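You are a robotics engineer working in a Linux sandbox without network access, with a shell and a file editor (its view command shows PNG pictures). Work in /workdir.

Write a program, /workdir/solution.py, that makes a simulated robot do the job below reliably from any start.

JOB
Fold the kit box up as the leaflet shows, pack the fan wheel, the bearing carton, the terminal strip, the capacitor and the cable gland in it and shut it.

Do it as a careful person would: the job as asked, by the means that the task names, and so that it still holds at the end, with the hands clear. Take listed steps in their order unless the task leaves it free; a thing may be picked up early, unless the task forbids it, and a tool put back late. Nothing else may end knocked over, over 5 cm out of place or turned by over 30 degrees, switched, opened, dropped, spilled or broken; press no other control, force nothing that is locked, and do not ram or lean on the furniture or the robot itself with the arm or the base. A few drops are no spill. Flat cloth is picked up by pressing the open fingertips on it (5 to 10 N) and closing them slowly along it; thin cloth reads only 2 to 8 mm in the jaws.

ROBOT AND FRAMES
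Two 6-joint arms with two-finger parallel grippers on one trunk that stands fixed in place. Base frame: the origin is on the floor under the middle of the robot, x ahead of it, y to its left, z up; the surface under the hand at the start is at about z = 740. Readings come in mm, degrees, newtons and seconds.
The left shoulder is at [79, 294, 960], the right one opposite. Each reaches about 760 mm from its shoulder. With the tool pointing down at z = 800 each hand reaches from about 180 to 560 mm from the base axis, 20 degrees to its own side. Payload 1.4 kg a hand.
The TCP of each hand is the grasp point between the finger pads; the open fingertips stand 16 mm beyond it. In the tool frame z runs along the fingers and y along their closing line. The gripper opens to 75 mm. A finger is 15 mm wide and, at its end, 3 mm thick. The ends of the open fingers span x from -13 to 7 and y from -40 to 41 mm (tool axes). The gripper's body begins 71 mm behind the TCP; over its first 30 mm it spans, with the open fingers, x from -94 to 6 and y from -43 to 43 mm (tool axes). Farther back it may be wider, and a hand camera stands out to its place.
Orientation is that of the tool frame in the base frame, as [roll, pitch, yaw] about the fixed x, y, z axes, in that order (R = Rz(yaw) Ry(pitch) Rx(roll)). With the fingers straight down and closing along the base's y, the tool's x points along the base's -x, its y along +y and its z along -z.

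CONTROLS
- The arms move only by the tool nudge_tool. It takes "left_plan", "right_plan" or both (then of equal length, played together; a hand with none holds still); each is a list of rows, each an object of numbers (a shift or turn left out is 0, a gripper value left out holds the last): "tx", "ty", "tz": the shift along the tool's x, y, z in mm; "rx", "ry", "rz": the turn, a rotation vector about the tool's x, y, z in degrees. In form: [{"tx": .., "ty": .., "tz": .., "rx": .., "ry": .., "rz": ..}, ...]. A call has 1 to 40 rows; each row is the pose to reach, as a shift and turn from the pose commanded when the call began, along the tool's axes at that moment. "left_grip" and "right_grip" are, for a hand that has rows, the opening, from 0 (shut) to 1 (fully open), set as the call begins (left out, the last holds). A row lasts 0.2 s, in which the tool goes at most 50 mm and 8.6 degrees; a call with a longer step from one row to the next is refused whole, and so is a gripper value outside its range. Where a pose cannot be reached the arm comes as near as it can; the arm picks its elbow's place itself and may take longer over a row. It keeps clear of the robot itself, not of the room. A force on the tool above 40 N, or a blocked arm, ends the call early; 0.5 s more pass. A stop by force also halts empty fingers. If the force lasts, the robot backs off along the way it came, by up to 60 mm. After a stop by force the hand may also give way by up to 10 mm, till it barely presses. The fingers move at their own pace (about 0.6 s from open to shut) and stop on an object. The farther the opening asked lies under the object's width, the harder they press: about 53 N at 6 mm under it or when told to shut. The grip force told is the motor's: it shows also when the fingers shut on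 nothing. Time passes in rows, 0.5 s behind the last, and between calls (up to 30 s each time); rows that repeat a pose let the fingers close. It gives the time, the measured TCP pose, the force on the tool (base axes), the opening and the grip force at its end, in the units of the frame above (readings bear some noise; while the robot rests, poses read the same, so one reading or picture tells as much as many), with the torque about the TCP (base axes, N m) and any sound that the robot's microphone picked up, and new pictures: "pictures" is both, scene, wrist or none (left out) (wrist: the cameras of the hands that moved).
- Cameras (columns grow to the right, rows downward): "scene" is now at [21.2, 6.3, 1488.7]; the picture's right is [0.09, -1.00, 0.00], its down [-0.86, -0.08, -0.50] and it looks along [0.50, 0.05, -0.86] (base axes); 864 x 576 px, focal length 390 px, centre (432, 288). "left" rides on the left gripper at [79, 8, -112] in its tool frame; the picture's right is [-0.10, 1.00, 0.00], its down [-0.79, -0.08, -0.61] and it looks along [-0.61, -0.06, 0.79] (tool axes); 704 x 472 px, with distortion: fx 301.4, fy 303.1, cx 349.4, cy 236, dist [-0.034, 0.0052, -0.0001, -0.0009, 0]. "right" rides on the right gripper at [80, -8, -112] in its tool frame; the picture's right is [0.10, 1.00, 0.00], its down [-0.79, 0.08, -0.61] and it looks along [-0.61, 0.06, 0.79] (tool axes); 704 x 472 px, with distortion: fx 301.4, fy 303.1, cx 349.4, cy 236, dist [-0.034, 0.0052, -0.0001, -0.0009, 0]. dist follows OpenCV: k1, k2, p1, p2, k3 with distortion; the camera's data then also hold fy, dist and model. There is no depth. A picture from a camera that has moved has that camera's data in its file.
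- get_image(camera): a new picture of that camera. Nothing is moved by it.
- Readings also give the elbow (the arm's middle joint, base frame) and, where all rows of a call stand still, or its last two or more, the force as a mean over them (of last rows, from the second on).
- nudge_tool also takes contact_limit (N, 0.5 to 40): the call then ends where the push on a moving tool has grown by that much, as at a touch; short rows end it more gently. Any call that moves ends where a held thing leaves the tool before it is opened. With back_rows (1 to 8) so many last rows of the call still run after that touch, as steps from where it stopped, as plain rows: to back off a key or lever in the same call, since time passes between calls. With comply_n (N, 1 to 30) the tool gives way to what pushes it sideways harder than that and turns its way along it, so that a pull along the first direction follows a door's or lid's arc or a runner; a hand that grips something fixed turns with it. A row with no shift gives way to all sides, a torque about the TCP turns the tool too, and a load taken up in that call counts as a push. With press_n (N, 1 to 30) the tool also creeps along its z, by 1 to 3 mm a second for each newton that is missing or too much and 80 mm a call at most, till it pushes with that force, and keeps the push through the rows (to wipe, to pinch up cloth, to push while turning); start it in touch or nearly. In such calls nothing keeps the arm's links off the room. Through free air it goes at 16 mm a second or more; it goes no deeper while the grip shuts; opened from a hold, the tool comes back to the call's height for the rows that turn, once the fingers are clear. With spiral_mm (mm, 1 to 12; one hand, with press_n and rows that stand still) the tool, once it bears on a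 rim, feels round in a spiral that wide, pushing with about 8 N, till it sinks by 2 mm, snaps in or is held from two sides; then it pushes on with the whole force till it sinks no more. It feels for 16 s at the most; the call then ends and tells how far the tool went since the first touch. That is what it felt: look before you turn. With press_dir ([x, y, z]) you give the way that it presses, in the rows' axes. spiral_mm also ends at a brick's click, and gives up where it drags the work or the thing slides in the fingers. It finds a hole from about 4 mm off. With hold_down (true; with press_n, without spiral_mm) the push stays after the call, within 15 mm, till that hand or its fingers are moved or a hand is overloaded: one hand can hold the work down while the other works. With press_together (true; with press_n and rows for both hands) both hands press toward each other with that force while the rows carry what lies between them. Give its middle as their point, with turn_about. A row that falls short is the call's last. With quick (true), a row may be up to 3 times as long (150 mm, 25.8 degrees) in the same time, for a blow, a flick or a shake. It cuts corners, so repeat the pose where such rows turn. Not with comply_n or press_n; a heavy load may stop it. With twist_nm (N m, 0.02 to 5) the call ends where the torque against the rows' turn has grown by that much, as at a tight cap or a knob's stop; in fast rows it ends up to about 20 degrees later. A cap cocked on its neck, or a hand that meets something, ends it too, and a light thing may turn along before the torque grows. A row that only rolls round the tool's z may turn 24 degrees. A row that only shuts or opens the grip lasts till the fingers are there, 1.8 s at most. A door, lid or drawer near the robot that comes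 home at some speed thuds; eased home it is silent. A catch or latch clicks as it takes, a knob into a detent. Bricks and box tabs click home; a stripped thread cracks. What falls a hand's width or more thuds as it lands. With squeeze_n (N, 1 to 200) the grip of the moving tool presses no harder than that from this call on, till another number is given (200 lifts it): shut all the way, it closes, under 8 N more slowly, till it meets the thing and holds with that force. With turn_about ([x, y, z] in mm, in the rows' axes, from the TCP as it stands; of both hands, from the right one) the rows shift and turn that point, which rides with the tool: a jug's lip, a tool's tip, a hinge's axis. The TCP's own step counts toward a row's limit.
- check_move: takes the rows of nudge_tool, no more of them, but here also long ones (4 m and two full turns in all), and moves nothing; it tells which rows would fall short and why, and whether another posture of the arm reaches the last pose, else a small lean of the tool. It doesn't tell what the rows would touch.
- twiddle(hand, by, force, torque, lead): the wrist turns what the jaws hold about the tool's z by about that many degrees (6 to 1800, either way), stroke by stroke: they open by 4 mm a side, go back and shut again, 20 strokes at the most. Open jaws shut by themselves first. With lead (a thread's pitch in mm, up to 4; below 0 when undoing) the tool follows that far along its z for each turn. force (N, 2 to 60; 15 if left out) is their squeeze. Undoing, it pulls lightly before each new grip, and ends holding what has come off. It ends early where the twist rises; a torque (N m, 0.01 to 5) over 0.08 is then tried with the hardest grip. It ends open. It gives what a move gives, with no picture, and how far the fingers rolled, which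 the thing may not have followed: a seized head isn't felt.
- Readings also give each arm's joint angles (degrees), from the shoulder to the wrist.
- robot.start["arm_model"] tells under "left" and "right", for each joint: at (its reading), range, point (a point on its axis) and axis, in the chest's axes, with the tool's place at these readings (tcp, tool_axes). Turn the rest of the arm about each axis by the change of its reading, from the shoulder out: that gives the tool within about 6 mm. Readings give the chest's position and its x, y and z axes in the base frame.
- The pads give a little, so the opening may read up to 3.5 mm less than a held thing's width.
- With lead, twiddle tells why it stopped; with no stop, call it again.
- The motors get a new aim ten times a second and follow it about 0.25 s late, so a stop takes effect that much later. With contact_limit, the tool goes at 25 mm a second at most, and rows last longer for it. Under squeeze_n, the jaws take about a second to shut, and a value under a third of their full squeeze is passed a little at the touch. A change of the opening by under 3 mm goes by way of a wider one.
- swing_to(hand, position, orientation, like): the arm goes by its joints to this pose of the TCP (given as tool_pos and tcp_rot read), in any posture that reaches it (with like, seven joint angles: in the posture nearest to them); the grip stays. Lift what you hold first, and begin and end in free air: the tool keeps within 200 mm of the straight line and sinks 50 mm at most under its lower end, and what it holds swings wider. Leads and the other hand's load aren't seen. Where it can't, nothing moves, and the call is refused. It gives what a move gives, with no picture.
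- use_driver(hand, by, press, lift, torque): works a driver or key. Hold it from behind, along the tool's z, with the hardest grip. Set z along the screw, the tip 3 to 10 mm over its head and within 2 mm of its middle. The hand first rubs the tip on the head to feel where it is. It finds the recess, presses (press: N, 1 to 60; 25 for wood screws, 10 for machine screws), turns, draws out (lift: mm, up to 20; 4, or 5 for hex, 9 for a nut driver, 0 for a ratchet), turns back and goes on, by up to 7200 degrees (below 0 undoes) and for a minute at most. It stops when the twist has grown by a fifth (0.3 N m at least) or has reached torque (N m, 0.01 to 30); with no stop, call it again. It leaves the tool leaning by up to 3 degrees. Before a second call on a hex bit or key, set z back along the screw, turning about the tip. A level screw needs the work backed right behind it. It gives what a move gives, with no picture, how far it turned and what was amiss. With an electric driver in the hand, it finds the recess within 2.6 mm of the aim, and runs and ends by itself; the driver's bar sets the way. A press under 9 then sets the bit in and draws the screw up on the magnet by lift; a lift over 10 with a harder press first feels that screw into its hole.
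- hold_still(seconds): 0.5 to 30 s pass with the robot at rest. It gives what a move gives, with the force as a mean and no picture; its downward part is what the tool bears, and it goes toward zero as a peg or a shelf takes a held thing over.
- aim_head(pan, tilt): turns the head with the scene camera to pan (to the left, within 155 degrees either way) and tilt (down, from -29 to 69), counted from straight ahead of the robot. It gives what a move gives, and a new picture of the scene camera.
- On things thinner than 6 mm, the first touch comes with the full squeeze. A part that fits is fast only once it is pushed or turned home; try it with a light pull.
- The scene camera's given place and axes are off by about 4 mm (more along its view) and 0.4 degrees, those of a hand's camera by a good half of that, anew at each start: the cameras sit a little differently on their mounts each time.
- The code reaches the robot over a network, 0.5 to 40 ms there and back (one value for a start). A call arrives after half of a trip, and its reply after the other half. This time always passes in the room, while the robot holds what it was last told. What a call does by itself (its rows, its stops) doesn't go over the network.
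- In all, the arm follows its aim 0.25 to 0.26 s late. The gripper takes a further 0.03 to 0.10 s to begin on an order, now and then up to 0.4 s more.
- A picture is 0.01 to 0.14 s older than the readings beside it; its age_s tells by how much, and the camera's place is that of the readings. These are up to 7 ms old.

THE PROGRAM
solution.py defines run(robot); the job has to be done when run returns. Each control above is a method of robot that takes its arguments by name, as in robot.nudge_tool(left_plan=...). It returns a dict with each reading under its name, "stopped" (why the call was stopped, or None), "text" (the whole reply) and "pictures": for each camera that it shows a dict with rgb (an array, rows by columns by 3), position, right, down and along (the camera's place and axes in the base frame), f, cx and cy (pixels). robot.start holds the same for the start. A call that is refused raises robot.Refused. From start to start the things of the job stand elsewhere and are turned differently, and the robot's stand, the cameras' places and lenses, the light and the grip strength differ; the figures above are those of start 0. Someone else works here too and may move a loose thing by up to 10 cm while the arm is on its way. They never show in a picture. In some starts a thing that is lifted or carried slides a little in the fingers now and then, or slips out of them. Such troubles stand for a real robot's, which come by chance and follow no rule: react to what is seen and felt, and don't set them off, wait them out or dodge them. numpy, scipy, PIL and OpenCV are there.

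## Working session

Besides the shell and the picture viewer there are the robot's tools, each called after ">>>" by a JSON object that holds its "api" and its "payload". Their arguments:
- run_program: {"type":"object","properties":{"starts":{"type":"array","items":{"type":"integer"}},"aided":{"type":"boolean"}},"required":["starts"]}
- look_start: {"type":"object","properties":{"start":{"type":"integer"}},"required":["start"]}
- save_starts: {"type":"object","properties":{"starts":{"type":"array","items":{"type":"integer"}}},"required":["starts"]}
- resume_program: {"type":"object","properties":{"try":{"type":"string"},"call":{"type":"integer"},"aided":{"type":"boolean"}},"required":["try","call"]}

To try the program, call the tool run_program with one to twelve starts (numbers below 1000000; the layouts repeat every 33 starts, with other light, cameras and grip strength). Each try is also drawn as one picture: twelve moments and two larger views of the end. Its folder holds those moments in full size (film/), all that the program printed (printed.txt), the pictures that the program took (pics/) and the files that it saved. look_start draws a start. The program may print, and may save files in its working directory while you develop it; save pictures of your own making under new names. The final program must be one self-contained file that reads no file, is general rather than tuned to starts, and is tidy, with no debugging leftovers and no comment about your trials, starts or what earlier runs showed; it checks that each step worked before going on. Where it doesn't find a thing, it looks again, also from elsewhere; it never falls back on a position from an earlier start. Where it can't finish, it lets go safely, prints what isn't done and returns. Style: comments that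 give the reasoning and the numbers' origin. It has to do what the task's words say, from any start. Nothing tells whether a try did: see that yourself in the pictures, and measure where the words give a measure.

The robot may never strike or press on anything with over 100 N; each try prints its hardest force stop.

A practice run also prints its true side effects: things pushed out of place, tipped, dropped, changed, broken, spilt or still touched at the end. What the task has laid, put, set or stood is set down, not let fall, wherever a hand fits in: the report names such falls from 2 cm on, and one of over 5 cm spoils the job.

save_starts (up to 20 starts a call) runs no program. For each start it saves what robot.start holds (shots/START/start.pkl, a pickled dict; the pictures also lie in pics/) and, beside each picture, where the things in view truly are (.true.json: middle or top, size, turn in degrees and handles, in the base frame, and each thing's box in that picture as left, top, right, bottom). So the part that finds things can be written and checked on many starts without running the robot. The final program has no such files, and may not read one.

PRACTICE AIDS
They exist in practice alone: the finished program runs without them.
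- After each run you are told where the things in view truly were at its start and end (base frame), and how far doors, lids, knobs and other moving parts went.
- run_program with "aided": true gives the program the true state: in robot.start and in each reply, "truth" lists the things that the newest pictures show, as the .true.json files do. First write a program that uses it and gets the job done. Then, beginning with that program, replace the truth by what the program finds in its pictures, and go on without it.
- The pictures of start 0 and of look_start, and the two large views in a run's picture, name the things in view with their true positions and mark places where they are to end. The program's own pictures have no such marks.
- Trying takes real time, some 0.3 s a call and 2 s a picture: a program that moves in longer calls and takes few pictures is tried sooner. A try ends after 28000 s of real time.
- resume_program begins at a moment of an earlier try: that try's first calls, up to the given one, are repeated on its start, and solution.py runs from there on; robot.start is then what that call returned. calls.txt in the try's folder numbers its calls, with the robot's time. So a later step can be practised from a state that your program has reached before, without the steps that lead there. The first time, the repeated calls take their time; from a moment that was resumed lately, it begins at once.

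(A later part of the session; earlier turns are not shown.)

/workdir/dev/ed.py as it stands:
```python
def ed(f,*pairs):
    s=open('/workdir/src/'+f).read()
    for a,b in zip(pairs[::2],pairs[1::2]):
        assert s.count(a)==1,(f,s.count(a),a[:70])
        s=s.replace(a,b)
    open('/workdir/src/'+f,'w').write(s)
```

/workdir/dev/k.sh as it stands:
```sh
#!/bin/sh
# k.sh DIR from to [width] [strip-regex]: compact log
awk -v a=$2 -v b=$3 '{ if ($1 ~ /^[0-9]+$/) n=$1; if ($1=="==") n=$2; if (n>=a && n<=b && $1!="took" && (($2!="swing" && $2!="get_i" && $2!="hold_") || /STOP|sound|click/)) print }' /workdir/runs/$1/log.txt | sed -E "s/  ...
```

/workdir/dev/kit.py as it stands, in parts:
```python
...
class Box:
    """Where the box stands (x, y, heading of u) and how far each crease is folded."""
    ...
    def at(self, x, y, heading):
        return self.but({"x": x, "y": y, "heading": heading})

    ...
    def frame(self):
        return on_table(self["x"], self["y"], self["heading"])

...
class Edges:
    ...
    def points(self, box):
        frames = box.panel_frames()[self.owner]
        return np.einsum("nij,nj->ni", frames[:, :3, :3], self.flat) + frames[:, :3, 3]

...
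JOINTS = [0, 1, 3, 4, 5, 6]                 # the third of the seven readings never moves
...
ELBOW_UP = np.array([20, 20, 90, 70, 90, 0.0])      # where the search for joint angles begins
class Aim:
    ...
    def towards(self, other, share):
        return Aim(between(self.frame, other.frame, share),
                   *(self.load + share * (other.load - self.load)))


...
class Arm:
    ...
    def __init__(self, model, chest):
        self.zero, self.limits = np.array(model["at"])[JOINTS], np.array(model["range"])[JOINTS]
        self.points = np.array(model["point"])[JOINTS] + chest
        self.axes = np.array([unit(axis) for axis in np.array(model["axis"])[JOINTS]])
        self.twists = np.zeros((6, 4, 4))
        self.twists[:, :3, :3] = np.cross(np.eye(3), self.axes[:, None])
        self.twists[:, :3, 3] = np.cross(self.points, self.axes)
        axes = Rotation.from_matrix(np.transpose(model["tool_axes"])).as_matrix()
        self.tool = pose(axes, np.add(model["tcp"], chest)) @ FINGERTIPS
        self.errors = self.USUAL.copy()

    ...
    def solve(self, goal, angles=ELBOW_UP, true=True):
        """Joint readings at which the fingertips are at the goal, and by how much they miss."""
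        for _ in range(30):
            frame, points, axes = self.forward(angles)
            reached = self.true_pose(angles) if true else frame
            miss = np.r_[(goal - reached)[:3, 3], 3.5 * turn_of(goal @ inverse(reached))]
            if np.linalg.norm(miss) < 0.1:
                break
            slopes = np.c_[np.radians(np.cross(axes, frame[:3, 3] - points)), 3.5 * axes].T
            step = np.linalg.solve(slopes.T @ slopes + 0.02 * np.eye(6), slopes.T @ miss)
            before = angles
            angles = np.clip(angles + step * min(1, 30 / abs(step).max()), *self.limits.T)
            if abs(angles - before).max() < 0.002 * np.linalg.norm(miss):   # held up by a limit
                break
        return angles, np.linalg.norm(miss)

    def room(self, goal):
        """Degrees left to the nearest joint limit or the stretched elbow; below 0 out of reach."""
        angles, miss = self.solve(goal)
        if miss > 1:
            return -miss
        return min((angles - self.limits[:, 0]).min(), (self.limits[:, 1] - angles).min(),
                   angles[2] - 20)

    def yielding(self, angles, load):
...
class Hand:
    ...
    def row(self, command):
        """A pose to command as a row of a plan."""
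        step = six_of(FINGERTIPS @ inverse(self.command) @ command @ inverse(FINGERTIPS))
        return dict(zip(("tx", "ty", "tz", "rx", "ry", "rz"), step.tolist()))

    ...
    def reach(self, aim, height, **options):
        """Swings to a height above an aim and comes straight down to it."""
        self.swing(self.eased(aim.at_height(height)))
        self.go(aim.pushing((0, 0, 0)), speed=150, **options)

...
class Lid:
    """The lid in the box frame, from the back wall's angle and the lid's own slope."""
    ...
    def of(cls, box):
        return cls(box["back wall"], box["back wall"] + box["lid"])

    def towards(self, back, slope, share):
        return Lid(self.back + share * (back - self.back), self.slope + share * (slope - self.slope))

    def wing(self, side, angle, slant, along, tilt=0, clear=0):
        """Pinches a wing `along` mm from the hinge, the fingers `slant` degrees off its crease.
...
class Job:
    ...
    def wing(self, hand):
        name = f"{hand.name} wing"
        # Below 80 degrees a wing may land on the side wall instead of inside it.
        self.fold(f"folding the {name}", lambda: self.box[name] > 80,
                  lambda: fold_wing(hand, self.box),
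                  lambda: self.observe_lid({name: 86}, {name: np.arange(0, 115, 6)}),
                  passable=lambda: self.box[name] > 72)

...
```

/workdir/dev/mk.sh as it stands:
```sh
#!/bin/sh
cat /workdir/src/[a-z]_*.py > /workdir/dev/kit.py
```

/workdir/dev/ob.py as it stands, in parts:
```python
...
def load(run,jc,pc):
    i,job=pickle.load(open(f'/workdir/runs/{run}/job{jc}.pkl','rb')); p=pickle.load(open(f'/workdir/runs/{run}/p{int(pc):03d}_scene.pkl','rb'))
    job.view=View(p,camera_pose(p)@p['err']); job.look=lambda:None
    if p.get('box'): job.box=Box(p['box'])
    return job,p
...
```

```bash
cd /workdir; sh dev/mk.sh; cat > dev/rl.py <<'EOF'
import sys,pickle; sys.path.insert(0,'/workdir/dev')
import kit; from kit import *
np.set_printoptions(precision=0,suppress=True,linewidth=200)
i,job=pickle.load(open('/workdir/runs/%s/job%s.pkl'%(sys.argv[1],sys.argv[2]),'rb'))
h=job.right; box=job.box; print(box['x'],box['y'],box['heading'],box['back wall'],box['lid'],box['right wing']); print(h.arm.limits.T, h.arm.points[0])
lid=Lid.of(box); angle=box['right wing']; tilt=max(28-angle,0)
def held(back,slope,clear=0): return Lid(back,slope).wing(h.side,26,80,62,clear=clear)
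aims=[lid.wing(-1,angle,80,62,tilt,42),lid.wing(-1,angle,80,62,tilt,0)]+[held(o.back,o.slope) for o in [lid.towards(90,90,s) for s in np.linspace(.2,1,5)]]+[held(75,90),held(60,90),held(43,91),held(27,92),held(44,76),held(44,76,60)]
q=ELBOW_UP
for a in aims:
    q,m=h.arm.solve(box.frame@a.frame,q); q2,m2=h.arm.solve(box.frame@a.frame); print((box.frame@a.frame)[:3,3],q,round(m),'|',q2,round(m2))
EOF
python dev/rl.py 102_start22 318; python dev/rl.py 102_start23 289;  python dev/rl.py 102_start1 $(grep "raise the back" runs/102_start1/log.txt | cut -d' ' -f2); sh dev/k.sh 102_start23 289 340 200 | head -40
```

```text
285.0449275435129 7.263693949813817 -0.7793797525901348 17.61400731954432 0.0 0.0
[[-148.  -88.    2.  -88.    2. -118.]
 [ 173.  118.  175.   88.  178.  118.]] [  60. -300.  919.]
[ 453. -159.  795.] [ -1.  53.  86.  40.  30. -22.] 0 | [ -1.  53.  86.  40.  30. -22.] 0
[ 452. -122.  774.] [  4.  54.  90.  27.  30. -12.] 0 | [  4.  54.  90.  27.  30. -12.] 0
[ 436. -120.  806.] [  4.  40. 109.   8.  29. -13.] 0 | [  4.  40. 109.   8.  29. -13.] 0
[ 417. -120.  825.] [  5.  29. 126. -12.  31. -13.] 0 | [  5.  29. 126. -12.  31. -13.] 0
[ 394. -119.  840.] [  5.  20. 142. -33.  33. -13.] 0 | [  5.  20. 142. -33.  33. -13.] 0
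[ 368. -119.  847.] [  7.  16. 157. -58.  35. -14.] 0 | [  7.  16. 157. -58.  35. -14.] 0
[ 341. -118.  849.] [  9.  25. 169. -88.  37. -16.] 20 | [  9.  25. 169. -88.  37. -16.] 20
[ 353. -119.  847.] [  8.  26. 167. -88.  37. -17.] 9 | [  8.  26. 167. -88.  37. -17.] 9
[ 364. -119.  843.] [  8.  28. 164. -88.  36. -17.] 6 | [  8.  28. 164. -88.  36. -17.] 6
[ 373. -119.  834.] [  7.  33. 162. -88.  36. -17.] 22 | [  7.  33. 162. -88.  36. -17.] 22
[ 379. -119.  824.] [  7.  38. 160. -88.  36. -18.] 42 | [  7.  38. 160. -88.  36. -18.] 42
[ 389. -119.  835.] [  6.  23. 152. -60.  34. -15.] 0 | [  6.  23. 152. -60.  34. -15.] 0
[ 366. -172.  852.] [ -6.  11. 155. -38.  25. -30.] 0 | [ -6.  11. 155. -38.  25. -30.] 0
349.1308822972415 6.593371086777521 -0.8955774260831341 14.342344475752155 0.0 0.0
[[-148.  -88.    2.  -88.    2. -118.]
 [ 173.  118.  175.   88.  178.  118.]] [  60. -300.  919.]
[ 519. -160.  789.] [ -0.  90.  14.  85.  32. -14.] 3 | [ -0.  90.  14.  85.  32. -14.] 3
[ 517. -123.  768.] [  4. 100.   2.  85.  31.  -7.] 24 | [ 4. 85. 30. 68. 31. -7.] 0
[ 503. -121.  802.] [  4. 118.   2.  88.  31. -13.] 228 | [ 4. 60. 71. 37. 30. -8.] 0
[ 484. -121.  823.] [  4. 118.   2.  88.  31. -15.] 267 | [ 4. 45. 96. 12. 32. -8.] 0
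[ 460. -120.  839.] [  4. 118.   2.  88.  31. -17.] 306 | [  5.  35. 116. -13.  33.  -8.] 0
[ 433. -120.  847.] [  4. 118.   2.  88.  31. -17.] 348 | [  5.  29. 134. -38.  34.  -9.] 0
[ 405. -119.  849.] [  4. 118.   2.  88.  31. -18.] 389 | [  6.  30. 148. -68.  36. -11.] 0
[ 417. -119.  847.] [  4. 118.   2.  88.  31. -19.] 387 | [  6.  32. 145. -66.  36. -11.] 0
[ 428. -120.  843.] [  4. 118.   2.  88.  31. -20.] 383 | [  6.  34. 143. -66.  36. -11.] 0
[ 437. -120.  834.] [  4. 118.   2.  88.  31. -20.] 380 | [  6.  37. 140. -68.  35. -11.] 0
[ 443. -120.  824.] [  4. 118.   2.  88.  31. -21.] 376 | [  6.  41. 139. -71.  35. -11.] 0
[ 453. -120.  835.] [  4. 118.   2.  88.  31. -21.] 337 | [  5.  34. 130. -40.  34.  -9.] 0
[ 429. -173.  852.] [ -2. 118.   2.  88.  27. -43.] 304 | [ -4.  26. 133. -27.  27. -20.] 0
347.3525801474896 10.149880610786068 -1.2377858616967035 16.422274710165787 0.0 0.0
[[-148.  -88.    2.  -88.    2. -118.]
 [ 173.  118.  175.   88.  178.  118.]] [  60. -300.  919.]
[ 515. -157.  792.] [  0.  63.  68.  49.  31. -17.] 0 | [  0.  63.  68.  49.  31. -17.] 0
[ 514. -120.  772.] [ 5. 63. 73. 36. 31. -8.] 0 | [ 5. 63. 73. 36. 31. -8.] 0
[ 498. -118.  804.] [ 5. 48. 95. 15. 30. -9.] 0 | [ 5. 48. 95. 15. 30. -9.] 0
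[ 479. -118.  825.] [  6.  35. 114.  -7.  32.  -9.] 0 | [  6.  35. 114.  -7.  32.  -9.] 0
[ 456. -117.  839.] [  6.  26. 131. -29.  34.  -9.] 0 | [  6.  26. 131. -29.  34.  -9.] 0
[ 430. -117.  847.] [  8.  22. 147. -54.  36. -11.] 0 | [  8.  22. 147. -54.  36. -11.] 0
[ 402. -116.  849.] [  9.  26. 160. -84.  39. -13.] 0 | [  9.  26. 160. -84.  39. -13.] 0
[ 414. -116.  847.] [  9.  27. 157. -82.  38. -13.] 0 | [  9.  27. 157. -82.  38. -13.] 0
[ 425. -117.  843.] [  8.  30. 154. -81.  38. -13.] 0 | [  8.  30. 154. -81.  38. -13.] 0
[ 434. -117.  834.] [  8.  33. 152. -84.  38. -14.] 0 | [  8.  33. 152. -84.  38. -14.] 0
[ 440. -117.  824.] [  8.  38. 151. -87.  38. -14.] 0 | [  8.  38. 151. -87.  38. -14.] 0
[ 450. -117.  835.] [  7.  27. 142. -55.  36. -11.] 0 | [  7.  27. 142. -55.  36. -11.] 0
[ 426. -170.  852.] [ -3.  18. 146. -40.  27. -23.] 0 | [ -3.  18. 146. -40.  27. -23.] 0
  OBS (349,7,-1) fw=90 wt=80 iw=99 bw=14 ag0.85  ERR x-8 y+1 h+0
== 289 raise the back wall and the lid
291 hold_down:1199 |l aim[-20 -45 12] got[-19 -46.2 15.4] F[0 -1 -1] jaw30.0
292 hold_down:1200 |l aim[-20 -45 3] got[-27.4 -36.7 -0.2] rot[2 1 0] F[1 1 -26] jaw29.6
294 pinch:1471 |r aim[173 -164 49] got[164.8 -163.5 34.6] rot[0 2 0] F[-1 0 2] jaw39.7
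295 pinch:1472 |r aim[170 -127 28] got[156.6 -129.9 16.1] rot[0 6 0] F[-1 1 -2] jaw39.7
296 pinch:1473 |r aim[170 -127 28] got[156.6 -128 20 ] rot[1 6 -1] F[1 0 -3] jaw2.0
298 let_go:1745 |l aim[-27 -37 0] got[-22.6 -44.9 7.6] rot[-2 -1 0] F[0 -2 -1] jaw43.9
300 let_go:1745 |r aim[155 -128 21] got[155.7 -127.2 22.3] F[0 1 0] jaw15.9
301 let_go:1752 |l aim[-26 -17 95] got[-27.2 -16.7 90.8] F[0 0 1] jaw43.9
302 let_go:1752 |r aim[160 -167 97] got[159.6 -167 93.2] F[-3 1 0] jaw15.9
  OBS (344,11,-2) fw=90 wt=80 iw=99 bw=10 ag0.86  ERR x-8 y+1 h-0
307 hold_down:1199 |l aim[-20 -45 12] got[-20.1 -45.6 14.5] F[0 0 -1] jaw30.0
308 hold_down:1200 |l aim[-20 -45 3] got[-27.7 -37.2 -0.2] rot[2 1 0] F[0 1 -25] jaw30.0
310 pinch:1471 |r aim[176 -164 40] got[186 -162.2 50.6] rot[0 -5 -1] F[0 0 0] jaw39.7
311 pinch:1472 |r aim[172 -127 20] got[175.2 -130.3 22.1] F[-1 0 0] jaw39.7
312 pinch:1473 |r aim[172 -127 20] got[171.4 -128.3 25.1] F[0 0 -2] jaw1.9
314 let_go:1745 |l aim[-28 -37 -1] got[-24 -44 6.6] F[0 1 -1] jaw43.7
316 let_go:1745 |r aim[170 -128 25] got[168.7 -128.1 24.5] F[1 1 -1] jaw15.8
317 let_go:1752 |l aim[-27 -17 95] got[-30 -15.6 92.6] F[1 0 0] jaw43.7
318 let_go:1752 |r aim[175 -167 101] got[172.3 -165.5 95.5] F[-3 0 2] jaw15.8
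  OBS (339,14,-3) fw=90 wt=80 iw=99 bw=10 ag0.87  ERR x-8 y-0 h-0 lbe+4
323 hold_down:1199 |l aim[-20 -45 12] got[-19.4 -45.7 14.4] F[1 0 0] jaw29.9
324 hold_down:1200 |l aim[-20 -45 3] got[-27.9 -36.4 -0.7] rot[2 1 0] F[1 0 -25] jaw29.9
326 pinch:1471 |r aim[176 -164 40] got[178 -163.9 45 ] F[-1 0 0] jaw39.8
327 pinch:1472 |r aim[172 -127 19] got[171.7 -132.6 21.3] F[-1 2 -1] jaw39.8
328 pinch:1473 |r aim[172 -127 19] got[172.6 -128.4 25.3] F[-2 1 0] jaw1.9
329 raise_lid:1498 |r aim[58 -125 109] got[58.9 -127.3 108 ] rot[0 2 -1] F[-3 1 4] jaw1.9
331 raise_lid:1501 |r aim[96 -125 84] got[94.7 -127.7 80.4] rot[0 2 -1] F[-1 2 -6] jaw1.9
333 unpinch:1480 |r aim[106 -125 95] got[105.5 -127 92.7] F[0 3 0] jaw1.9
334 unpinch:1481 |r aim[106 -125 95] got[105.4 -126.3 93.7] F[0 -1 1] jaw30.0
335 unpinch:1482 |r aim[83 -178 112] got[84.2 -179.6 111.9] F[-2 0 0] jaw30.0
337 unpinch:1484 |l aim[-20 -45 3] got[-20.4 -42.7 6.6] F[0 1 0] jaw29.9
338 unpinch:1484 |l aim[-20 -45 100] got[-21.7 -43.1 96.8] F[1 0 1] jaw29.9
  OBS (340,14,-3) fw=90 wt=80 iw=99 bw=38 l=39 ag0.88  ERR x-8 y+1 h-0 rw-12 lbe+4
== 340 fold in the left wing
```

```bash
cd /workdir; cat src/c_view.py src/e_calib.py
```

```text
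# ---------------------------------------------------------------------------------- pictures

MAP_CELL = 2.0                              # mm to a cell of the table's map
MAP_X, MAP_Y = np.meshgrid(np.arange(60, 900, MAP_CELL), np.arange(-700, 700, MAP_CELL),
                           indexing="ij")
MAP_ORIGIN = np.array([MAP_X[0, 0], MAP_Y[0, 0]])


def camera_pose(picture):
    axes = np.c_[picture["right"], picture["down"], picture["along"]]
    return pose(Rotation.from_matrix(axes).as_matrix(), picture["position"])


def cell_of(xy):
    return (np.asarray(xy)[..., :2] - MAP_ORIGIN) / MAP_CELL


def map_distance(place):
    return np.hypot(MAP_X - place[0], MAP_Y - place[1])


def paint(polygons, shape=MAP_X.shape):
    """Mask of polygons whose corners are given as (row, column)."""
    mask = np.zeros(shape, "uint8")
    for polygon in polygons:
        hull = cv2.convexHull(np.round(polygon[:, ::-1] * 16).astype("int32"))
        cv2.fillConvexPoly(mask, hull, 1, shift=4)
    return mask


def grown(mask, cells):
    size = 2 * int(abs(cells)) + 1
    disc = cv2.getStructuringElement(cv2.MORPH_ELLIPSE, (size, size))
    return (cv2.dilate if cells > 0 else cv2.erode)(mask.astype("uint8"), disc) > 0


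class View:
    """A picture with the pose of its camera.

    Colours are kept as logarithms and counted from the table's own colour, which takes out the
    camera's brightness and cast: `light` is the brightness, `warm` is red over blue (about 0.5
    on card, in light or shade).
    """

    def __init__(self, picture, camera):
        self.picture, self.camera = picture, camera
        smooth = cv2.GaussianBlur(picture["rgb"].astype("float32"), (0, 0), 0.6)
        colour = np.log(smooth + 6)
        self.colour = colour - self.table_colour(colour)
        self.light = self.colour.mean(2)
        self.warm = self.colour[..., 0] - self.colour[..., 2]
        self.black = grown(grown((self.light < -0.55) & (self.warm < 0.3), -1), 2)

    def table_colour(self, colour):
        """The commonest colour on the work area among those that are neither dark nor brown."""
        seen = self.mapped(colour)[(abs(MAP_X - 480) < 230) & (abs(MAP_Y) < 500)][::7]
        seen = seen[np.isfinite(seen[:, 0])]
        if len(seen) < 200:
            seen = colour[::5, ::5].reshape(-1, 3)
        seen = seen[seen.mean(1) > np.percentile(seen.mean(1), 75) - 0.5]
        warm = seen[:, 0] - seen[:, 2]
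        return np.median(seen[warm < np.percentile(warm, 10) + 0.2], 0)

    def project(self, points, camera=None):
        """Pixels (column, row) of points of the base frame."""
        local = apply(inverse(self.camera if camera is None else camera), points)
        x, y = np.moveaxis(local[..., :2] / np.maximum(local[..., 2:], 1e-3), -1, 0)
        if "dist" in self.picture:
            k1, k2, p1, p2, _ = self.picture["dist"]
            r2 = np.minimum(x * x + y * y, 4)
            radial = 1 + k1 * r2 + k2 * r2 * r2
            x, y = (x * radial + 2 * p1 * x * y + p2 * (r2 + 2 * x * x),
                    y * radial + p1 * (r2 + 2 * y * y) + 2 * p2 * x * y)
        lens = self.picture
        return np.stack([lens["f"] * x + lens["cx"] - 0.5,
                         lens.get("fy", lens["f"]) * y + lens["cy"] - 0.5], -1)

    def mapped(self, image, height=0):
        """An image laid on the table's map, or on a plane above it; NaN outside the picture."""
        points = np.stack([MAP_X, MAP_Y, np.full(MAP_X.shape, TABLE_Z + height)], -1)
        pixels = np.clip(self.project(points), -99, 9999).astype("float32")
        return cv2.remap(image.astype("float32"), pixels, None, cv2.INTER_LINEAR,
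                         borderValue=(np.nan,) * 4)

    def shadow(self, points, height=0):
        """The map's cells that points in the air hide from the camera."""
        eye = self.camera[:3, 3]
        return cell_of(eye + (points - eye) * (eye[2] - TABLE_Z - height) / (eye[2] - points[:, 2:]))

    def sample(self, image, pixels, outside=np.nan):
        return map_coordinates(image, [pixels[..., 1], pixels[..., 0]], order=1, cval=outside)


def hit_distances(frames, eye, targets):
    """Share of the way from the eye to each target at which each panel is met (inf: missed)."""
    shares = np.full((len(frames), len(targets)), np.inf)
    for i, (frame, panel) in enumerate(zip(frames, PANELS.values())):
        start, rays = apply(inverse(frame), eye), (targets - eye) @ frame[:3, :3]
        share = (CARD / 2 - start[2]) / (rays[:, 2] + 1e-9)
        points = start[:2] + share[:, None] * rays[:, :2]
        inside = (points @ panel.normals.T <= panel.reach).all(1) & (share > 0)
        shares[i, inside] = share[inside]
    return shares


class Edges:
    """The marks of a box that a camera should see, and the step of colour expected at each."""

    def __init__(self, box, view):
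        self.view = view
        frames, eye = box.panel_frames(), view.camera[:3, 3]
        faces = frames[:, :3, 2] * np.sign(((eye - frames[:, :3, 3] - CARD / 2 * frames[:, :3, 2])
                                            * frames[:, :3, 2]).sum(1))[:, None]
        turns, cut = frames[OWNER, :3, :3], MARKS[:, 6] > 0
        points = np.einsum("nij,nj->ni", turns, MARKS[:, :3]) + frames[OWNER, :3, 3]
        outward = np.einsum("nij,nj->ni", turns, MARKS[:, 3:6])
        along = np.cross(outward, turns[:, :, 2])
        across = np.cross(along, points - eye)
        across *= (np.sign((across * outward).sum(1)) / np.linalg.norm(across, axis=1))[:, None]
        # A cut edge shows the face that lies farther out, a crease the face towards the camera.
        face = np.sign((np.where(cut[:, None], across, faces[OWNER]) * turns[:, :, 2]).sum(1))
        blockers = hit_distances(frames, eye, points)
        beyond = hit_distances(frames, eye, points + 4 * across)
        blockers[OWNER, np.arange(len(OWNER))] = beyond[OWNER, np.arange(len(OWNER))] = np.inf
        distance = np.linalg.norm(points - eye, axis=1)
        # Light comes mainly from above: an upright face is about 0.6 as bright as a flat one.
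        shade = np.log(0.6 + 0.4 * np.maximum(faces[:, 2], -0.5))
        free = np.isinf(beyond.min(0))
        step = np.where(free, 0.5, shade[OWNER] - shade[beyond.argmin(0)])
        points = points + turns[:, :, 2] * (face * CARD / 2)[:, None]
        pixels = view.project(points)
        height, width = view.light.shape
        keep = ((blockers.min(0) > 1 - 2 / distance) & (abs(step) > 0.15)
                & (abs(pixels - [width / 2, height / 2]) < [width / 2 - 4, height / 2 - 4]).all(1))
        tangent = (view.project(points + along) - pixels)[keep]
        self.normal = tangent[:, ::-1] * [1, -1] / np.linalg.norm(tangent, axis=1)[:, None]
        self.normal *= np.sign((self.normal * (view.project(points + across)
                                               - pixels)[keep]).sum(1))[:, None]
        self.flat = (MARKS[:, :3] + UP * (face * CARD / 2)[:, None])[keep]
        self.owner, self.pixels = OWNER[keep], pixels[keep]
        self.free, self.step = free[keep], step[keep]

    def points(self, box):
        frames = box.panel_frames()[self.owner]
        return np.einsum("nij,nj->ni", frames[:, :3, :3], self.flat) + frames[:, :3, 3]

    def response(self, reach):
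        """Seen step over expected step, every half pixel across each mark; NaN where hidden."""
        offsets = np.arange(-reach - 1.5, reach + 1.6, 0.5)
        line = self.pixels[:, None] + offsets[:, None] * self.normal[:, None]
        profile = np.where(self.free[:, None], self.view.sample(self.view.warm, line),
                           self.view.sample(self.view.light, line))
        profile[self.view.sample(self.view.black, line, True)] = np.nan
        return offsets[3:-3], (profile[:, :-6] - profile[:, 6:]) / self.step[:, None]

    def found(self):
        """For each mark: 1 where the edge is there, 0 where it is not, NaN where hidden."""
        return np.clip(self.response(0.5)[1].max(1) / 0.7, 0, 1)

    def score(self):
        return np.nansum(abs(self.step) * (self.found() - 0.5))

    def targets(self, reach):
        """The pixel of the best edge near each mark, and a weight for it."""
        offsets, response = self.response(reach)
        response = np.nan_to_num(response)
        best = (response * (1 - 0.4 * (offsets / reach) ** 2))[:, 1:-1].argmax(1) + 1
        before, peak, after = (response[np.arange(len(best)), best + i] for i in (-1, 0, 1))
        fine = np.clip(0.25 * (before - after) / np.minimum(before - 2 * peak + after, -1e-6), -1, 1)
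        weight = (peak > 0.35) * np.where(self.free, 1.0, 0.4)
        return self.pixels + (offsets[best] + fine)[:, None] * self.normal, weight


def agreement(box, view):
    """The share of the box's edges that the picture shows where they are believed to be."""
    return np.nanmean(Edges(box, view).found())


def settle(misses, spread, weight, tolerance):
    """Robust least squares; returns the parameters and their information matrix."""
    values, prior = np.zeros(len(spread)), np.diag(1 / np.square(spread))
    start = misses(values)
    slopes = np.array([(misses(0.01 * step) - start) / 0.01 for step in np.eye(len(spread))]).T
    for _ in range(6):
        trust = weight / (1 + ((start + slopes @ values) / tolerance) ** 2)
        information = slopes.T @ (slopes * trust[:, None])
        values = -np.linalg.solve(information + prior, slopes.T @ (trust * start))
    return values, information


def refine_box(box, view, keys, reaches=(6, 4, 3, 2)):
    """Moves the named values of the box till its edges lie on those of the picture."""
    for reach in reaches:
        edges = Edges(box, view)
        targets, weight = edges.targets(reach)

        def changed(values, box=box):
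            return box.but({key: box[key] + value for key, value in zip(keys, values)})

        def misses(values):
            return ((view.project(edges.points(changed(values))) - targets) * edges.normal).sum(1)

        box = changed(settle(misses, np.full(len(keys), 4.0), weight, reach / 4)[0])
    return box


def refine_camera(box, view, reaches):
    """Moves the view's camera till the known box fits; returns the fit's information matrix."""
    for reach in reaches:
        edges = Edges(box, view)
        (targets, weight), points = edges.targets(reach), edges.points(box)

        def misses(values):
            pixels = view.project(points, view.camera @ small_pose(values))
            return ((pixels - targets) * edges.normal).sum(1)

        values, information = settle(misses, [10, 10, 10, 3, 3, 3], weight, reach / 5)
        view.camera = view.camera @ small_pose(values)
    return information


def match_outline(box, view, turns):
    """Finds the place and heading at which the box's outline best covers the card in view."""
    card = np.nan_to_num(view.mapped(np.where(view.black, 0, np.clip(view.warm / 0.25 - 1, -1, 1))))
    card = cv2.resize(card, None, fx=0.5, fy=0.5, interpolation=cv2.INTER_AREA)
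    margin, best = 80, (-np.inf, box)               # 80 double cells hold the whole blank
    card = np.pad(card, margin)
    for turn in turns:
        turned = box.but({"heading": box["heading"] + turn})
        middle = cell_of([box["x"], box["y"]])
        mask = paint([(view.shadow(outline) - middle) / 2 + margin for outline in turned.outlines()],
                     (2 * margin + 1,) * 2)
        fit = cv2.matchTemplate(card, (mask - 0.5 * (grown(mask, 3) - mask)).astype("float32"),
                                cv2.TM_CCORR)
        if fit.max() > best[0]:
            x, y = MAP_ORIGIN + MAP_CELL * (2 * np.array(np.unravel_index(fit.argmax(), fit.shape))
                                            + 0.5)
            best = fit.max(), turned.but({"x": x, "y": y})
    return best[1]


def scan_creases(box, view, ranges):
    """Tries all combinations of the given angles and keeps the one that fits best."""
    grid = np.stack(np.meshgrid(*ranges.values()), -1).reshape(-1, len(ranges))
    return max([box] + [box.but(dict(zip(ranges, angles))) for angles in grid],
               key=lambda guess: Edges(guess, view).score())


# ---------------------------------------------------------------------------------- calibration
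# The readings put a hand up to 15 mm and 5 degrees from where it is, too far for 3 mm card.  The
# flat blank is a target of known shape, so each hand takes pictures of it in a dozen postures.

def scene_camera_error(box, view):
    """The scene camera's error as far as the blank shows it, weighed against the given spread."""
    given = view.camera
    information = refine_camera(box, view, (3, 2, 2))
    prior = np.diag(1 / np.square([4, 4, 6, 0.4, 0.4, 0.4]))
    return small_pose(np.linalg.solve(information + prior,
                                      information @ six_of(inverse(given) @ view.camera)))


def calibration_aims(hand, box, count=12):
    """Postures within easy reach, unlike each other, in which the hand's camera sees the blank."""
    marks = apply(box.frame, MARKS[MARKS[:, 6] > 0, :3])
    middle, candidates = apply(box.frame, [50, 0, 0]), []
    for share in Halton(6, scramble=False).random(350):
        lean = rotation(60 * share[0] * np.array([cos(360 * share[1]), sin(360 * share[1]), 0]))
        yaw = 300 * share[2] - 150
        place = [250 + 220 * share[3], middle[1] + hand.side * (380 * share[4] - 100),
                 TABLE_Z + 110 + 70 * share[5]]
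        aim = pointing(place, lean @ -UP, lean @ [-cos(yaw), -sin(yaw), 0])
        camera, wrist = aim.frame @ hand.mount, apply(aim.frame, [0, 0, -216])
        seen = apply(inverse(camera), marks)
        seen = seen[seen[:, 2] > 0, :2] / seen[seen[:, 2] > 0, 2:]
        # The hand itself fills the picture's lower middle.
        seen = seen[(abs(seen) < [1.1, 0.72]).all(1) & ((seen[:, 1] < 0) | (abs(seen[:, 0]) > 0.75))]
        if (len(seen) > 110 and np.linalg.eigvalsh(np.cov(seen.T))[0] > 0.025
                and 200 < wrist[0] < 480 and hand.side * wrist[1] > -100
                and camera[2, 3] > TABLE_Z + 130 and hand.arm.room(aim.frame) > 10):
            candidates.append((len(seen), hand.arm.solve(aim.frame)[0], aim))
    chosen = sorted(candidates, key=lambda c: c[0])[-1:]
    while len(chosen) < min(count, len(candidates)):
        chosen.append(max(candidates, key=lambda c: min(np.linalg.norm(
            (c[1] - other[1]) * [2, 2, 2, 1, 1, 0.6]) for other in chosen)))
    return [aim for _, _, aim in chosen]


def sight_blank(box, view, rough):
    """The camera's pose from one picture with its information matrix, or None if unsure."""
    if rough:
        seen = match_outline(box, view, np.arange(-9, 10, 3))
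        view.camera = box.frame @ inverse(seen.frame) @ view.camera
    information = refine_camera(box, view, (20, 14, 9, 6, 4, 2, 2) if rough else (9, 6, 4, 2, 2))
    found = Edges(box, view).found()
    if np.isfinite(found).sum() > 60 and np.nanmean(found) > 0.7:
        return view.camera, information
    return None


def fingertip_pixels(hand, views):
    """Where the two open fingertips show; over many pictures the background averages out."""
    grey = np.median([view.picture["rgb"].mean(2) for view in views], 0).astype("float32")
    # The corner of each finger that shows uppermost, fitted over many calibrations.
    corners = np.array([[7.0, side * (hand.jaw / 2 + 1.5), -1.7] for side in (-1, 1)])
    pixels = []
    for column, row in np.round(views[0].project(corners, hand.mount)).astype(int):
        patch = cv2.resize(grey[row - 25:row + 25, column - 25:column + 25], None, fx=4, fy=4,
                           interpolation=cv2.INTER_CUBIC)
        finger = patch < (np.percentile(patch, 5) + np.median(patch)) / 2
        top = min(finger.any(1).argmax(), len(finger) - 5)
        across = np.average(np.arange(200), weights=finger[top + 4] + 1e-9)
        pixels.append(np.array([across, top]) / 4 - 0.375 + [column - 25, row - 25])
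    return corners, np.array(pixels)


def fit_arm(hand, sightings, tips=None):
    """Sets the arm's errors to those that explain the sightings; returns each one's miss."""
    slack = np.diag(np.square([0.7, 0.7, 0.7, 0.2, 0.2, 0.2]))      # play in the joints
    whitening = [np.linalg.cholesky(np.linalg.inv(slack + 3 * np.linalg.pinv(information))).T
                 for _, _, information in sightings]

    def misses(errors):
        return np.array([white @ six_of(inverse(hand.camera(angles, errors)) @ camera)
                         for white, (angles, camera, _) in zip(whitening, sightings)])

    def all_misses(errors):
        each = misses(errors)
        each /= (1 + (each ** 2).sum(1, keepdims=True) / 40) ** 0.4      # tames a wrong sighting
        parts = [each.ravel(), (errors - Arm.USUAL) / Arm.SPREAD]
        if tips:
            view, corners, pixels = tips
            off = view.project(corners, small_pose(errors[16:]) @ hand.mount) - pixels
            parts.append(3 * np.arctan(off.ravel() / 2))
        return np.concatenate(parts)

    hand.arm.errors = least_squares(all_misses, hand.arm.errors, x_scale=Arm.SPREAD,
                                    max_nfev=8, ftol=1e-3).x
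    return np.linalg.norm(misses(hand.arm.errors), axis=1)


def calibrate(hand, box):
    hand.rig.frame, hand.arm.errors = np.eye(4), Arm.USUAL.copy()
    shots, sightings = [], []
    for aim in calibration_aims(hand, box):
        try:
            hand.swing(aim)
        except Trouble:
            continue
        shots.append((hand.look(), hand.angles))
        sighting = sight_blank(box, shots[-1][0], rough=True)
        if sighting:
            sightings.append((shots[-1][1], *sighting))
            if len(sightings) in (1, 3):            # an early guess guides the later pictures
                fit_arm(hand, sightings)
    if len(sightings) < 4:
        raise Trouble(f"the {hand.name} camera does not find the blank")
    views = [view for view, _ in shots]
    tips = views[0], *fingertip_pixels(hand, views)
    fit_arm(hand, sightings, tips)
    sightings = []
    for view, angles in shots:
        view.camera = hand.camera(angles)
        sighting = sight_blank(box, view, rough=False)
        if sighting:
            sightings.append((angles, *sighting))
    if len(sightings) < 6 or (fit_arm(hand, sightings, tips) < 6).sum() < 6:
        raise Trouble(f"the {hand.name} camera's pictures do not agree")
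    hand.resync()
    hand.park()
```

```bash
cd /workdir; cat src/f_parts.py; cat dev/go.sh dev/mk.sh dev/ed.py
```

```text
# ---------------------------------------------------------------------------------- table and parts

def blurred(image, mm):
    return cv2.GaussianBlur(image.astype("float32"), (0, 0), mm / MAP_CELL)


def surroundings(image):
    """The median of a map of log colours over 90 mm, in which no part is left."""
    return cv2.medianBlur(np.clip(image * 100 + 150.5, 0, 255).astype("uint8"), 45) / 100 - 1.5


def peaks(image, least):
    """Each local maximum of a map above a bound: its value, the cells round it and its place."""
    image = image.astype("float32")
    for row, column in np.argwhere((image > least) & (image == cv2.dilate(image, np.ones((9, 9))))):
        window = np.s_[max(row - 9, 0):row + 10, max(column - 9, 0):column + 10]
        weight = np.maximum(image[window] - image[row, column] / 2, 0)
        yield image[row, column], window, np.array([np.average(axis[window], weights=weight)
                                                    for axis in (MAP_X, MAP_Y)])


def circle_round(image, mm):
    """For each cell of a map, the values at eight points on a circle round it."""
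    return np.array([np.roll(image, np.round(mm / MAP_CELL * np.array([cos(a), sin(a)])).astype(int),
                             (0, 1)) for a in range(0, 360, 45)])


def greyish(colour):
    """Whether a patch has little of the capacitor's white, the fan's black or the carton's blue."""
    light = colour.mean(2)
    return ((light > 0.22).mean() < 0.15 and (light < -1).mean() < 0.2
            and (colour[..., 2] - colour[..., 0] > 0.25).mean() < 0.15)


def distance_to(mask):
    """For each cell of the map, mm to the nearest cell of the mask."""
    return MAP_CELL * cv2.distanceTransform((~mask).astype("uint8"), cv2.DIST_L2, 5)


class Table:
    """The table's top up to its edges and to the leaflet's foot, as the first pictures show it."""

    def __init__(self, view, box):
        smooth = blurred(np.nan_to_num(view.mapped(view.colour), nan=-2), 2.5)
        slope = np.sqrt(sum(np.gradient(smooth, axis=axis) ** 2 for axis in (0, 1)).mean(2))
        even = grown((slope < 0.012) & (abs(smooth.mean(2)) < 0.45)
                     & (abs(smooth[..., 0] - smooth[..., 2]) < 0.14), -4)
        blank = paint([cell_of(outline) for outline in box.outlines()]) > 0
        count, labels = cv2.connectedComponents(even.astype("uint8"))
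        # The floor may be of the table's colour, but it does not lie beside the blank's middle.
        beside = np.bincount(labels[grown(blank, 20) & even & (abs(MAP_X - 450) < 130)],
                             minlength=count)
        bare = grown(np.isin(labels, np.nonzero(beside > 0.1 * beside.sum())[0]), 6)
        self.top = binary_fill_holes(grown(grown(bare | grown(blank, 2), 8), -8))
        # With the bays filled that parts near an edge leave, for looking and for the far edge.
        self.wide = distance_to(distance_to(self.top) > 60) > 60
        self.wide |= (paint([np.argwhere(self.top)]) > 0) & (MAP_X < 480)
        beyond = ~self.wide & (MAP_X > 520)
        self.far = np.where(beyond, MAP_X, MAP_X.max()).min(0)

    def spare(self, points):
        """How much farther from the robot the points could lie before they meet the leaflet."""
        return (np.interp(points[:, 1], MAP_Y[0], self.far) - points[:, 0]).min()


class Part:
    """A thing to pack: its size, the hand on whose side it lies, and where it was seen last."""

    def __init__(self, name, size, is_round, berth):
        self.name, self.size, self.round = name, np.array(size, float), is_round
        self.berth = berth                  # u and v in the box, where it lies along v
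        self.place, self.yaw = None, 0.0

    @property
    def radius(self):
        return self.size[0] / 2 if self.round else np.hypot(*self.size[:2]) / 2

    def corners(self, place, yaw, heights):
        angles = np.arange(0, 360, 30) if self.round else np.arange(45, 360, 90)
        flat = np.c_[cos(angles), sin(angles)] * self.size[:2] * (0.5 if self.round else 0.5 ** 0.5)
        return apply(on_table(*place[:2], yaw), [[*p, z] for p in flat for z in heights])

    def width(self, facing):
        """Its width between the fingers of a hand with the camera towards `facing`."""
        return self.size[0 if abs(sin(facing - self.yaw)) > 0.7 else 1]

    def skin(self):
        """Points round its top edge."""
        corners = self.corners(self.place, self.yaw, self.size[2:])
        return np.concatenate(np.linspace(corners, np.roll(corners, 1, 0), 7))

    def cells(self, colour):
        """Which cells of a map have this part's colour.  The bounds lie midway to the next thing's."""
        red, green, blue = np.moveaxis(colour, 2, 0)
        light = colour.mean(2)
        if self.name == "bearing carton":
            return blue - red > 0.25
        if self.name == "terminal strip":
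            redness = red - green - 0.8 * (green - blue)        # 0 on the table and on card
            return (redness > 0.08) & (red - green > 0.2) & (blurred(light, 4) > -0.9)
        if self.name == "fan wheel":
            return (light < -0.7) & (abs(red - blue) < 0.3)
        printed = grown(grown(blue - red > 0.25, 6), -6)        # the carton's white letters
        return (light - surroundings(light) > 0.15) & (red - blue < 0.3) & (light > -0.1) & ~printed

    def find(self, view, region):
        """Looks for the part within a mask of the map and notes where it is; False if not seen."""
        searches = [self.blobs]
        if self.name == "cable gland":
            searches = [self.bores] + [self.lumps] * (self.place is not None)

        def worth(find):
            """Nobody moves a part by more than 100 mm, so a find far off must be a very good one."""
            far = self.place is not None and np.linalg.norm(find[1] - self.place) > 150
            return find[0] - 0.15 * far

        for search in searches:
            finds = [find for find in search(view, region) if worth(find) > 0.55]
            if finds:
                _, place, yaw = max(finds, key=worth)
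                self.place, self.yaw = place, yaw
                return True
        return False

    def blobs(self, view, region):
        """Patches of the part's colour, with how well each has the part's outline."""
        # Only the capacitor's top stands out.  Of the others the whole outline does, and seen
        # from any side the middle of that is the middle of the part.
        heights = np.array([0.9 if self.name == "capacitor" else 0, 1]) * self.size[2]
        colour = np.nan_to_num(view.mapped(view.colour, heights.mean()), nan=-3)
        mask = grown(grown(grown(self.cells(colour), 4), -6), 2)
        count, labels, boxes, middles = cv2.connectedComponentsWithStats(mask.astype("uint8"))
        for i in range(1, count):
            row, column = np.round(middles[i, ::-1]).astype(int)
            window = np.s_[max(row - 32, 0):row + 33, max(column - 32, 0):column + 33]
            blob, area = labels[window] == i, boxes[i, 4] * MAP_CELL ** 2 / self.size[:2].prod()
            if not (region[row, column] and 0.35 < area < 2.5 and blob.shape == (65, 65)):
                continue
            place = MAP_ORIGIN + MAP_CELL * middles[i, ::-1]
            fine = cv2.resize(blob.astype("float32"), None, fx=4, fy=4) > 0.5
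            yaws, fits = np.arange(0, 1 if self.round else 180, 2.0), []
            for yaw in yaws:
                outline = view.shadow(self.corners(place, yaw, heights), heights.mean())
                shape = paint([4 * (outline - [row - 32, column - 32]) + 1.5], fine.shape) > 0
                fits.append((shape & fine).sum() / (shape | fine).sum())
            # A part has table or card all round it.
            ring = colour[window][grown(blob, 7) & ~grown(blob, 4)]
            warm = ring[:, 0] - ring[:, 2]
            clear = ((warm > 0.3) | ((ring.mean(1) > -0.7) & (warm > -0.27))).mean()
            yield max(fits) * min(clear / 0.85, 1), place, yaws[np.argmax(fits)]

    def bores(self, view, region):
        """The gland is as grey as the table, but its bore is a dark spot in a light grey ring."""
        colour = np.nan_to_num(view.mapped(view.colour, self.size[2]), nan=-3)
        light, warm = blurred(colour.mean(2), 1.5), colour[..., 0] - colour[..., 2]
        rim = circle_round(light, 7.2).min(0)       # lines and corners have no light all round
        depth = (rim - light) * region * (abs(blurred(warm, 4)) < 0.2) * (rim > -0.75)
        for value, window, place in peaks(depth, 0.1):
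            if greyish(colour[window]):
                yield 0.18 + value, place, 0.0      # bores are over 0.45 deep, other spots under 0.3

    def lumps(self, view, region):
        """Fallen on its side, the gland shows only as a grey lump near where it was last."""
        colour = np.nan_to_num(view.mapped(view.colour), nan=-3)
        odd = colour - surroundings(colour)
        odd = blurred(abs(odd.mean(2)) + 2 * abs(odd[..., 0] - odd[..., 2]), 4)
        lump = circle_round(odd, 5).min(0) - np.sort(circle_round(odd, 27), 0)[-2]
        grey = blurred(abs(colour[..., 0] - colour[..., 2]), 3) < 0.27
        for value, window, place in peaks(lump * region * grey, 0.1):
            if greyish(colour[window]):
                yield 0.5 + min(value, 0.3) - np.linalg.norm(place - self.place) / 900, place, 0.0


def kit_parts():
    """In the order of packing.  The berths leave room for the fingers, the wings and the flap."""
    return [Part("fan wheel", (50, 50, 16), True, (2, -64)),
            Part("bearing carton", (40, 40, 17), False, (-14, -6)),
            Part("terminal strip", (45, 29, 14), False, (-19, 52)),
            Part("capacitor", (47, 28, 18), False, (29, 48)),
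            Part("cable gland", (27, 27, 23), True, (35, -8))]

#!/bin/sh
# go.sh "kwargs": writes the dev solution
sh /workdir/dev/mk.sh; python -m pyflakes /workdir/dev/kit.py 2>/dev/null
printf "import sys; sys.path.insert(0,'/workdir/dev')\nimport harness\ndef run(robot): harness.run(robot,$1)\n" > /workdir/solution.py
#!/bin/sh
cat /workdir/src/[a-z]_*.py > /workdir/dev/kit.py
def ed(f,*pairs):
    s=open('/workdir/src/'+f).read()
    for a,b in zip(pairs[::2],pairs[1::2]):
        assert s.count(a)==1,(f,s.count(a),a[:70])
        s=s.replace(a,b)
    open('/workdir/src/'+f,'w').write(s)
```

View /workdir/runs/102_start22/film.png

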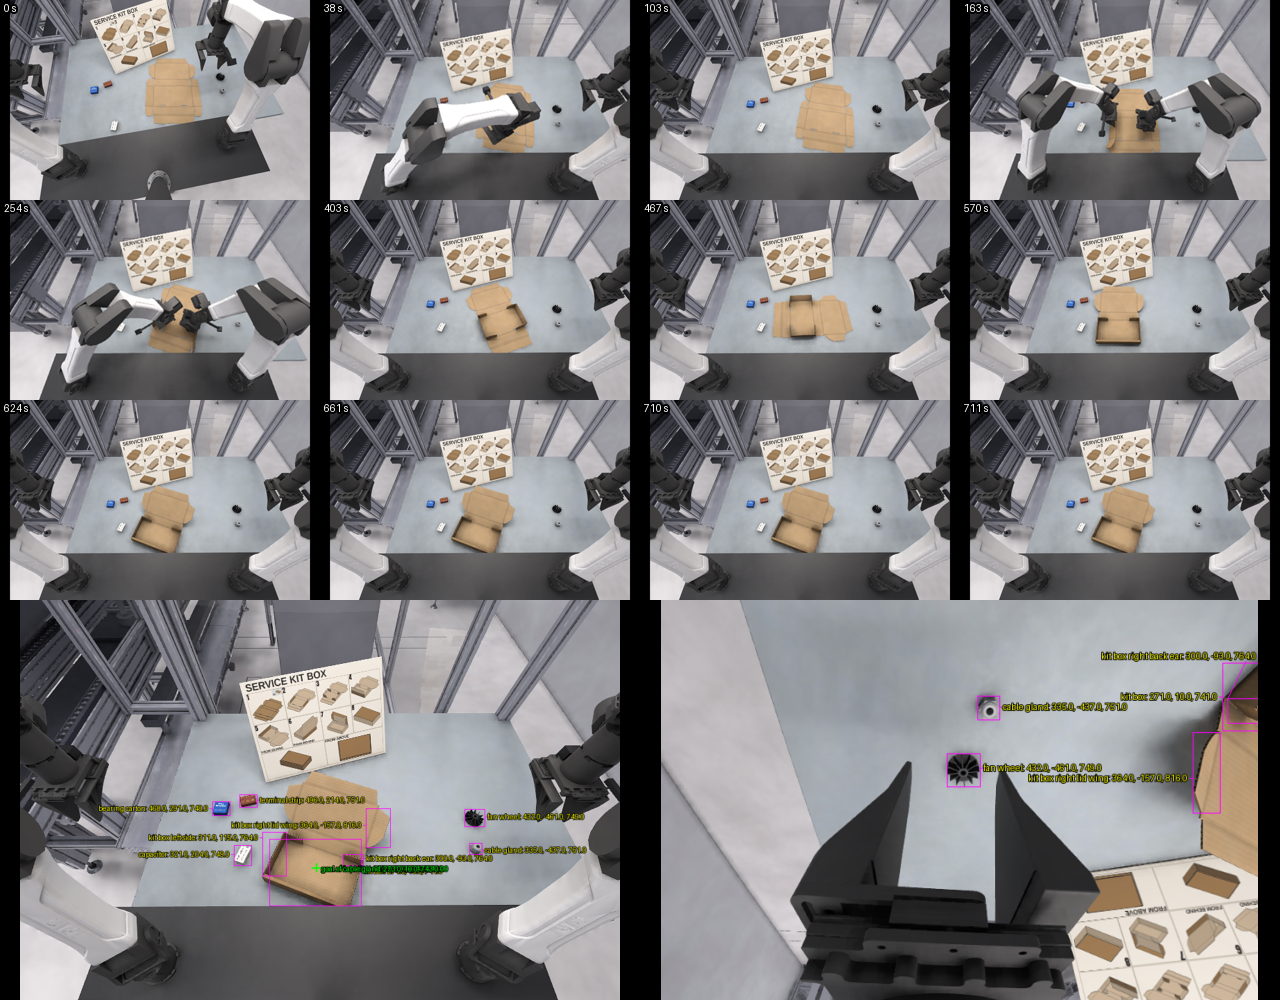

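```bash
cd /workdir; python - <<'EOF'
import sys; sys.path.insert(0,'dev')
from ed import ed
ed('d_arm.py',
"""        self.points = np.array(model["point"])[JOINTS] + chest
""","""        self.limits[2, 0] = 20                  # the elbow is stretched at 14 degrees
        self.points = np.array(model["point"])[JOINTS] + chest
""",
"""            step = np.linalg.solve(slopes.T @ slopes + 0.02 * np.eye(6), slopes.T @ miss)
            before = angles
""","""            for _ in range(2):                  # the second time without the joints at their stops
                step = np.linalg.solve(slopes.T @ slopes + 0.02 * np.eye(6), slopes.T @ miss)
                slopes[:, angles == np.where(step < 0, *self.limits.T)] = 0
            before = angles
""",
"""        \"\"\"Degrees left to the nearest joint limit or the stretched elbow; below 0 out of reach.\"\"\"
        angles, miss = self.solve(goal)
        if miss > 1:
            return -miss
        return min((angles - self.limits[:, 0]).min(), (self.limits[:, 1] - angles).min(),
                   angles[2] - 20)
""","""        \"\"\"Degrees left to the nearest joint limit; below 0 out of reach.\"\"\"
        angles, miss = self.solve(goal)
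        return -miss if miss > 1 else abs(self.limits.T - angles).min()
""")
EOF
sh dev/mk.sh
cat > dev/rl.py <<'EOF'
import sys,pickle,glob; sys.path.insert(0,'/workdir/dev')
import kit; from kit import *
np.set_printoptions(precision=0,suppress=True,linewidth=200)
for run in sys.argv[1:]:
  f=sorted(glob.glob(f'/workdir/runs/{run}/job*.pkl'),key=lambda p:int(p.split('job')[-1][:-4]))[5]
  i,job=pickle.load(open(f,'rb')); h=job.right; h.arm.limits[2,0]=20
  print(run)
  for x in (270,285,300,320,345,365):
    box=Box({'back wall':14}).at(x,5,0); lid=Lid.of(box); row=[]
    for slant in (50,60,70,80,90,100):
        def held(back,slope,clear=0): return Lid(back,slope).wing(h.side,26,slant,62,clear=clear)
        aims=[lid.wing(-1,0,slant,62,28,42),lid.wing(-1,0,slant,62,28,0),held(90,90),held(27,92)]
        r=[h.arm.room(box.frame@a.frame) for a in aims]; row.append('%d:%4.0f%4.0f'%(slant,min(r[:2]),min(r[2:])))
    print(x,' | '.join(row))
EOF
python dev/rl.py 102_start22 102_start23 102_start1 102_start4
```

```text
102_start22
270 50: -63  24 | 60: -11  15 | 70:  17   8 | 80:  28  -9 | 90:  26 -38 | 100:  26 -70
285 50: -61  27 | 60: -18  19 | 70:  12  11 | 80:  28  -6 | 90:  26 -35 | 100:  26 -66
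300 50: -62  30 | 60: -25  22 | 70:   6  15 | 80:  28  -3 | 90:  26 -33 | 100:  26 -64
320 50: -67  35 | 60: -37  26 | 70:  -8  19 | 80:  28   1 | 90:  26 -29 | 100:  27 -61
345 50: -78  40 | 60: -49  32 | 70: -29  25 | 80:  24   6 | 90:  26 -25 | 100:  27 -57
365 50: -91  45 | 60: -63  37 | 70: -46  30 | 80:   5  10 | 90:  26 -21 | 100:  27 -53
102_start23
270 50: -65  29 | 60: -31  21 | 70:   0  14 | 80:  29   2 | 90:  27 -28 | 100:  28 -60
285 50: -67  32 | 60: -52  24 | 70:  -7  17 | 80:  27   6 | 90:  27 -25 | 100:  28 -57
300 50: -74  36 | 60: -51  28 | 70: -14  21 | 80:  22   9 | 90:  27 -23 | 100:  28 -55
320 50: -84  40 | 60: -55  32 | 70: -23  25 | 80:  15  13 | 90:  27 -19 | 100:  28 -51
345 50: -97  47 | 60: -66  38 | 70: -37  31 | 80:  -5  18 | 90:  28 -14 | 100:  28 -46
365 50:-108  52 | 60: -79  43 | 70: -55  36 | 80: -36  22 | 90:  28 -10 | 100:  28 -43
102_start1
270 50: -33  20 | 60:  -4  11 | 70:  22   3 | 80:  29 -13 | 90:  27 -42 | 100:  27 -71
285 50: -66  23 | 60: -11  14 | 70:  18   7 | 80:  29 -10 | 90:  27 -39 | 100:  27 -69
300 50: -63  26 | 60: -18  18 | 70:  13  10 | 80:  29  -7 | 90:  27 -36 | 100:  27 -67
320 50: -63  30 | 60: -27  22 | 70:   4  15 | 80:  29  -3 | 90:  27 -33 | 100:  27 -64
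345 50: -70  36 | 60: -40  28 | 70:  -9  20 | 80:  29   3 | 90:  27 -28 | 100:  28 -60
365 50: -80  40 | 60: -51  32 | 70: -30  25 | 80:  23   7 | 90:  27 -25 | 100:  28 -57
102_start4
270 50: -73  24 | 60: -15  15 | 70:  13   8 | 80:  26  -6 | 90:  24 -35 | 100:  24 -68
285 50: -70  27 | 60: -22  18 | 70:   9  11 | 80:  26  -3 | 90:  24 -32 | 100:  24 -63
300 50: -69  30 | 60: -28  22 | 70:   2  15 | 80:  26   0 | 90:  24 -30 | 100:  24 -61
320 50: -72  34 | 60: -42  26 | 70: -16  19 | 80:  26   5 | 90:  24 -26 | 100:  24 -57
345 50: -81  40 | 60: -51  32 | 70: -22  25 | 80:  20  10 | 90:  24 -21 | 100:  24 -53
365 50: -91  45 | 60: -62  37 | 70: -39  30 | 80:   0  14 | 90:  24 -17 | 100:  24 -50
```

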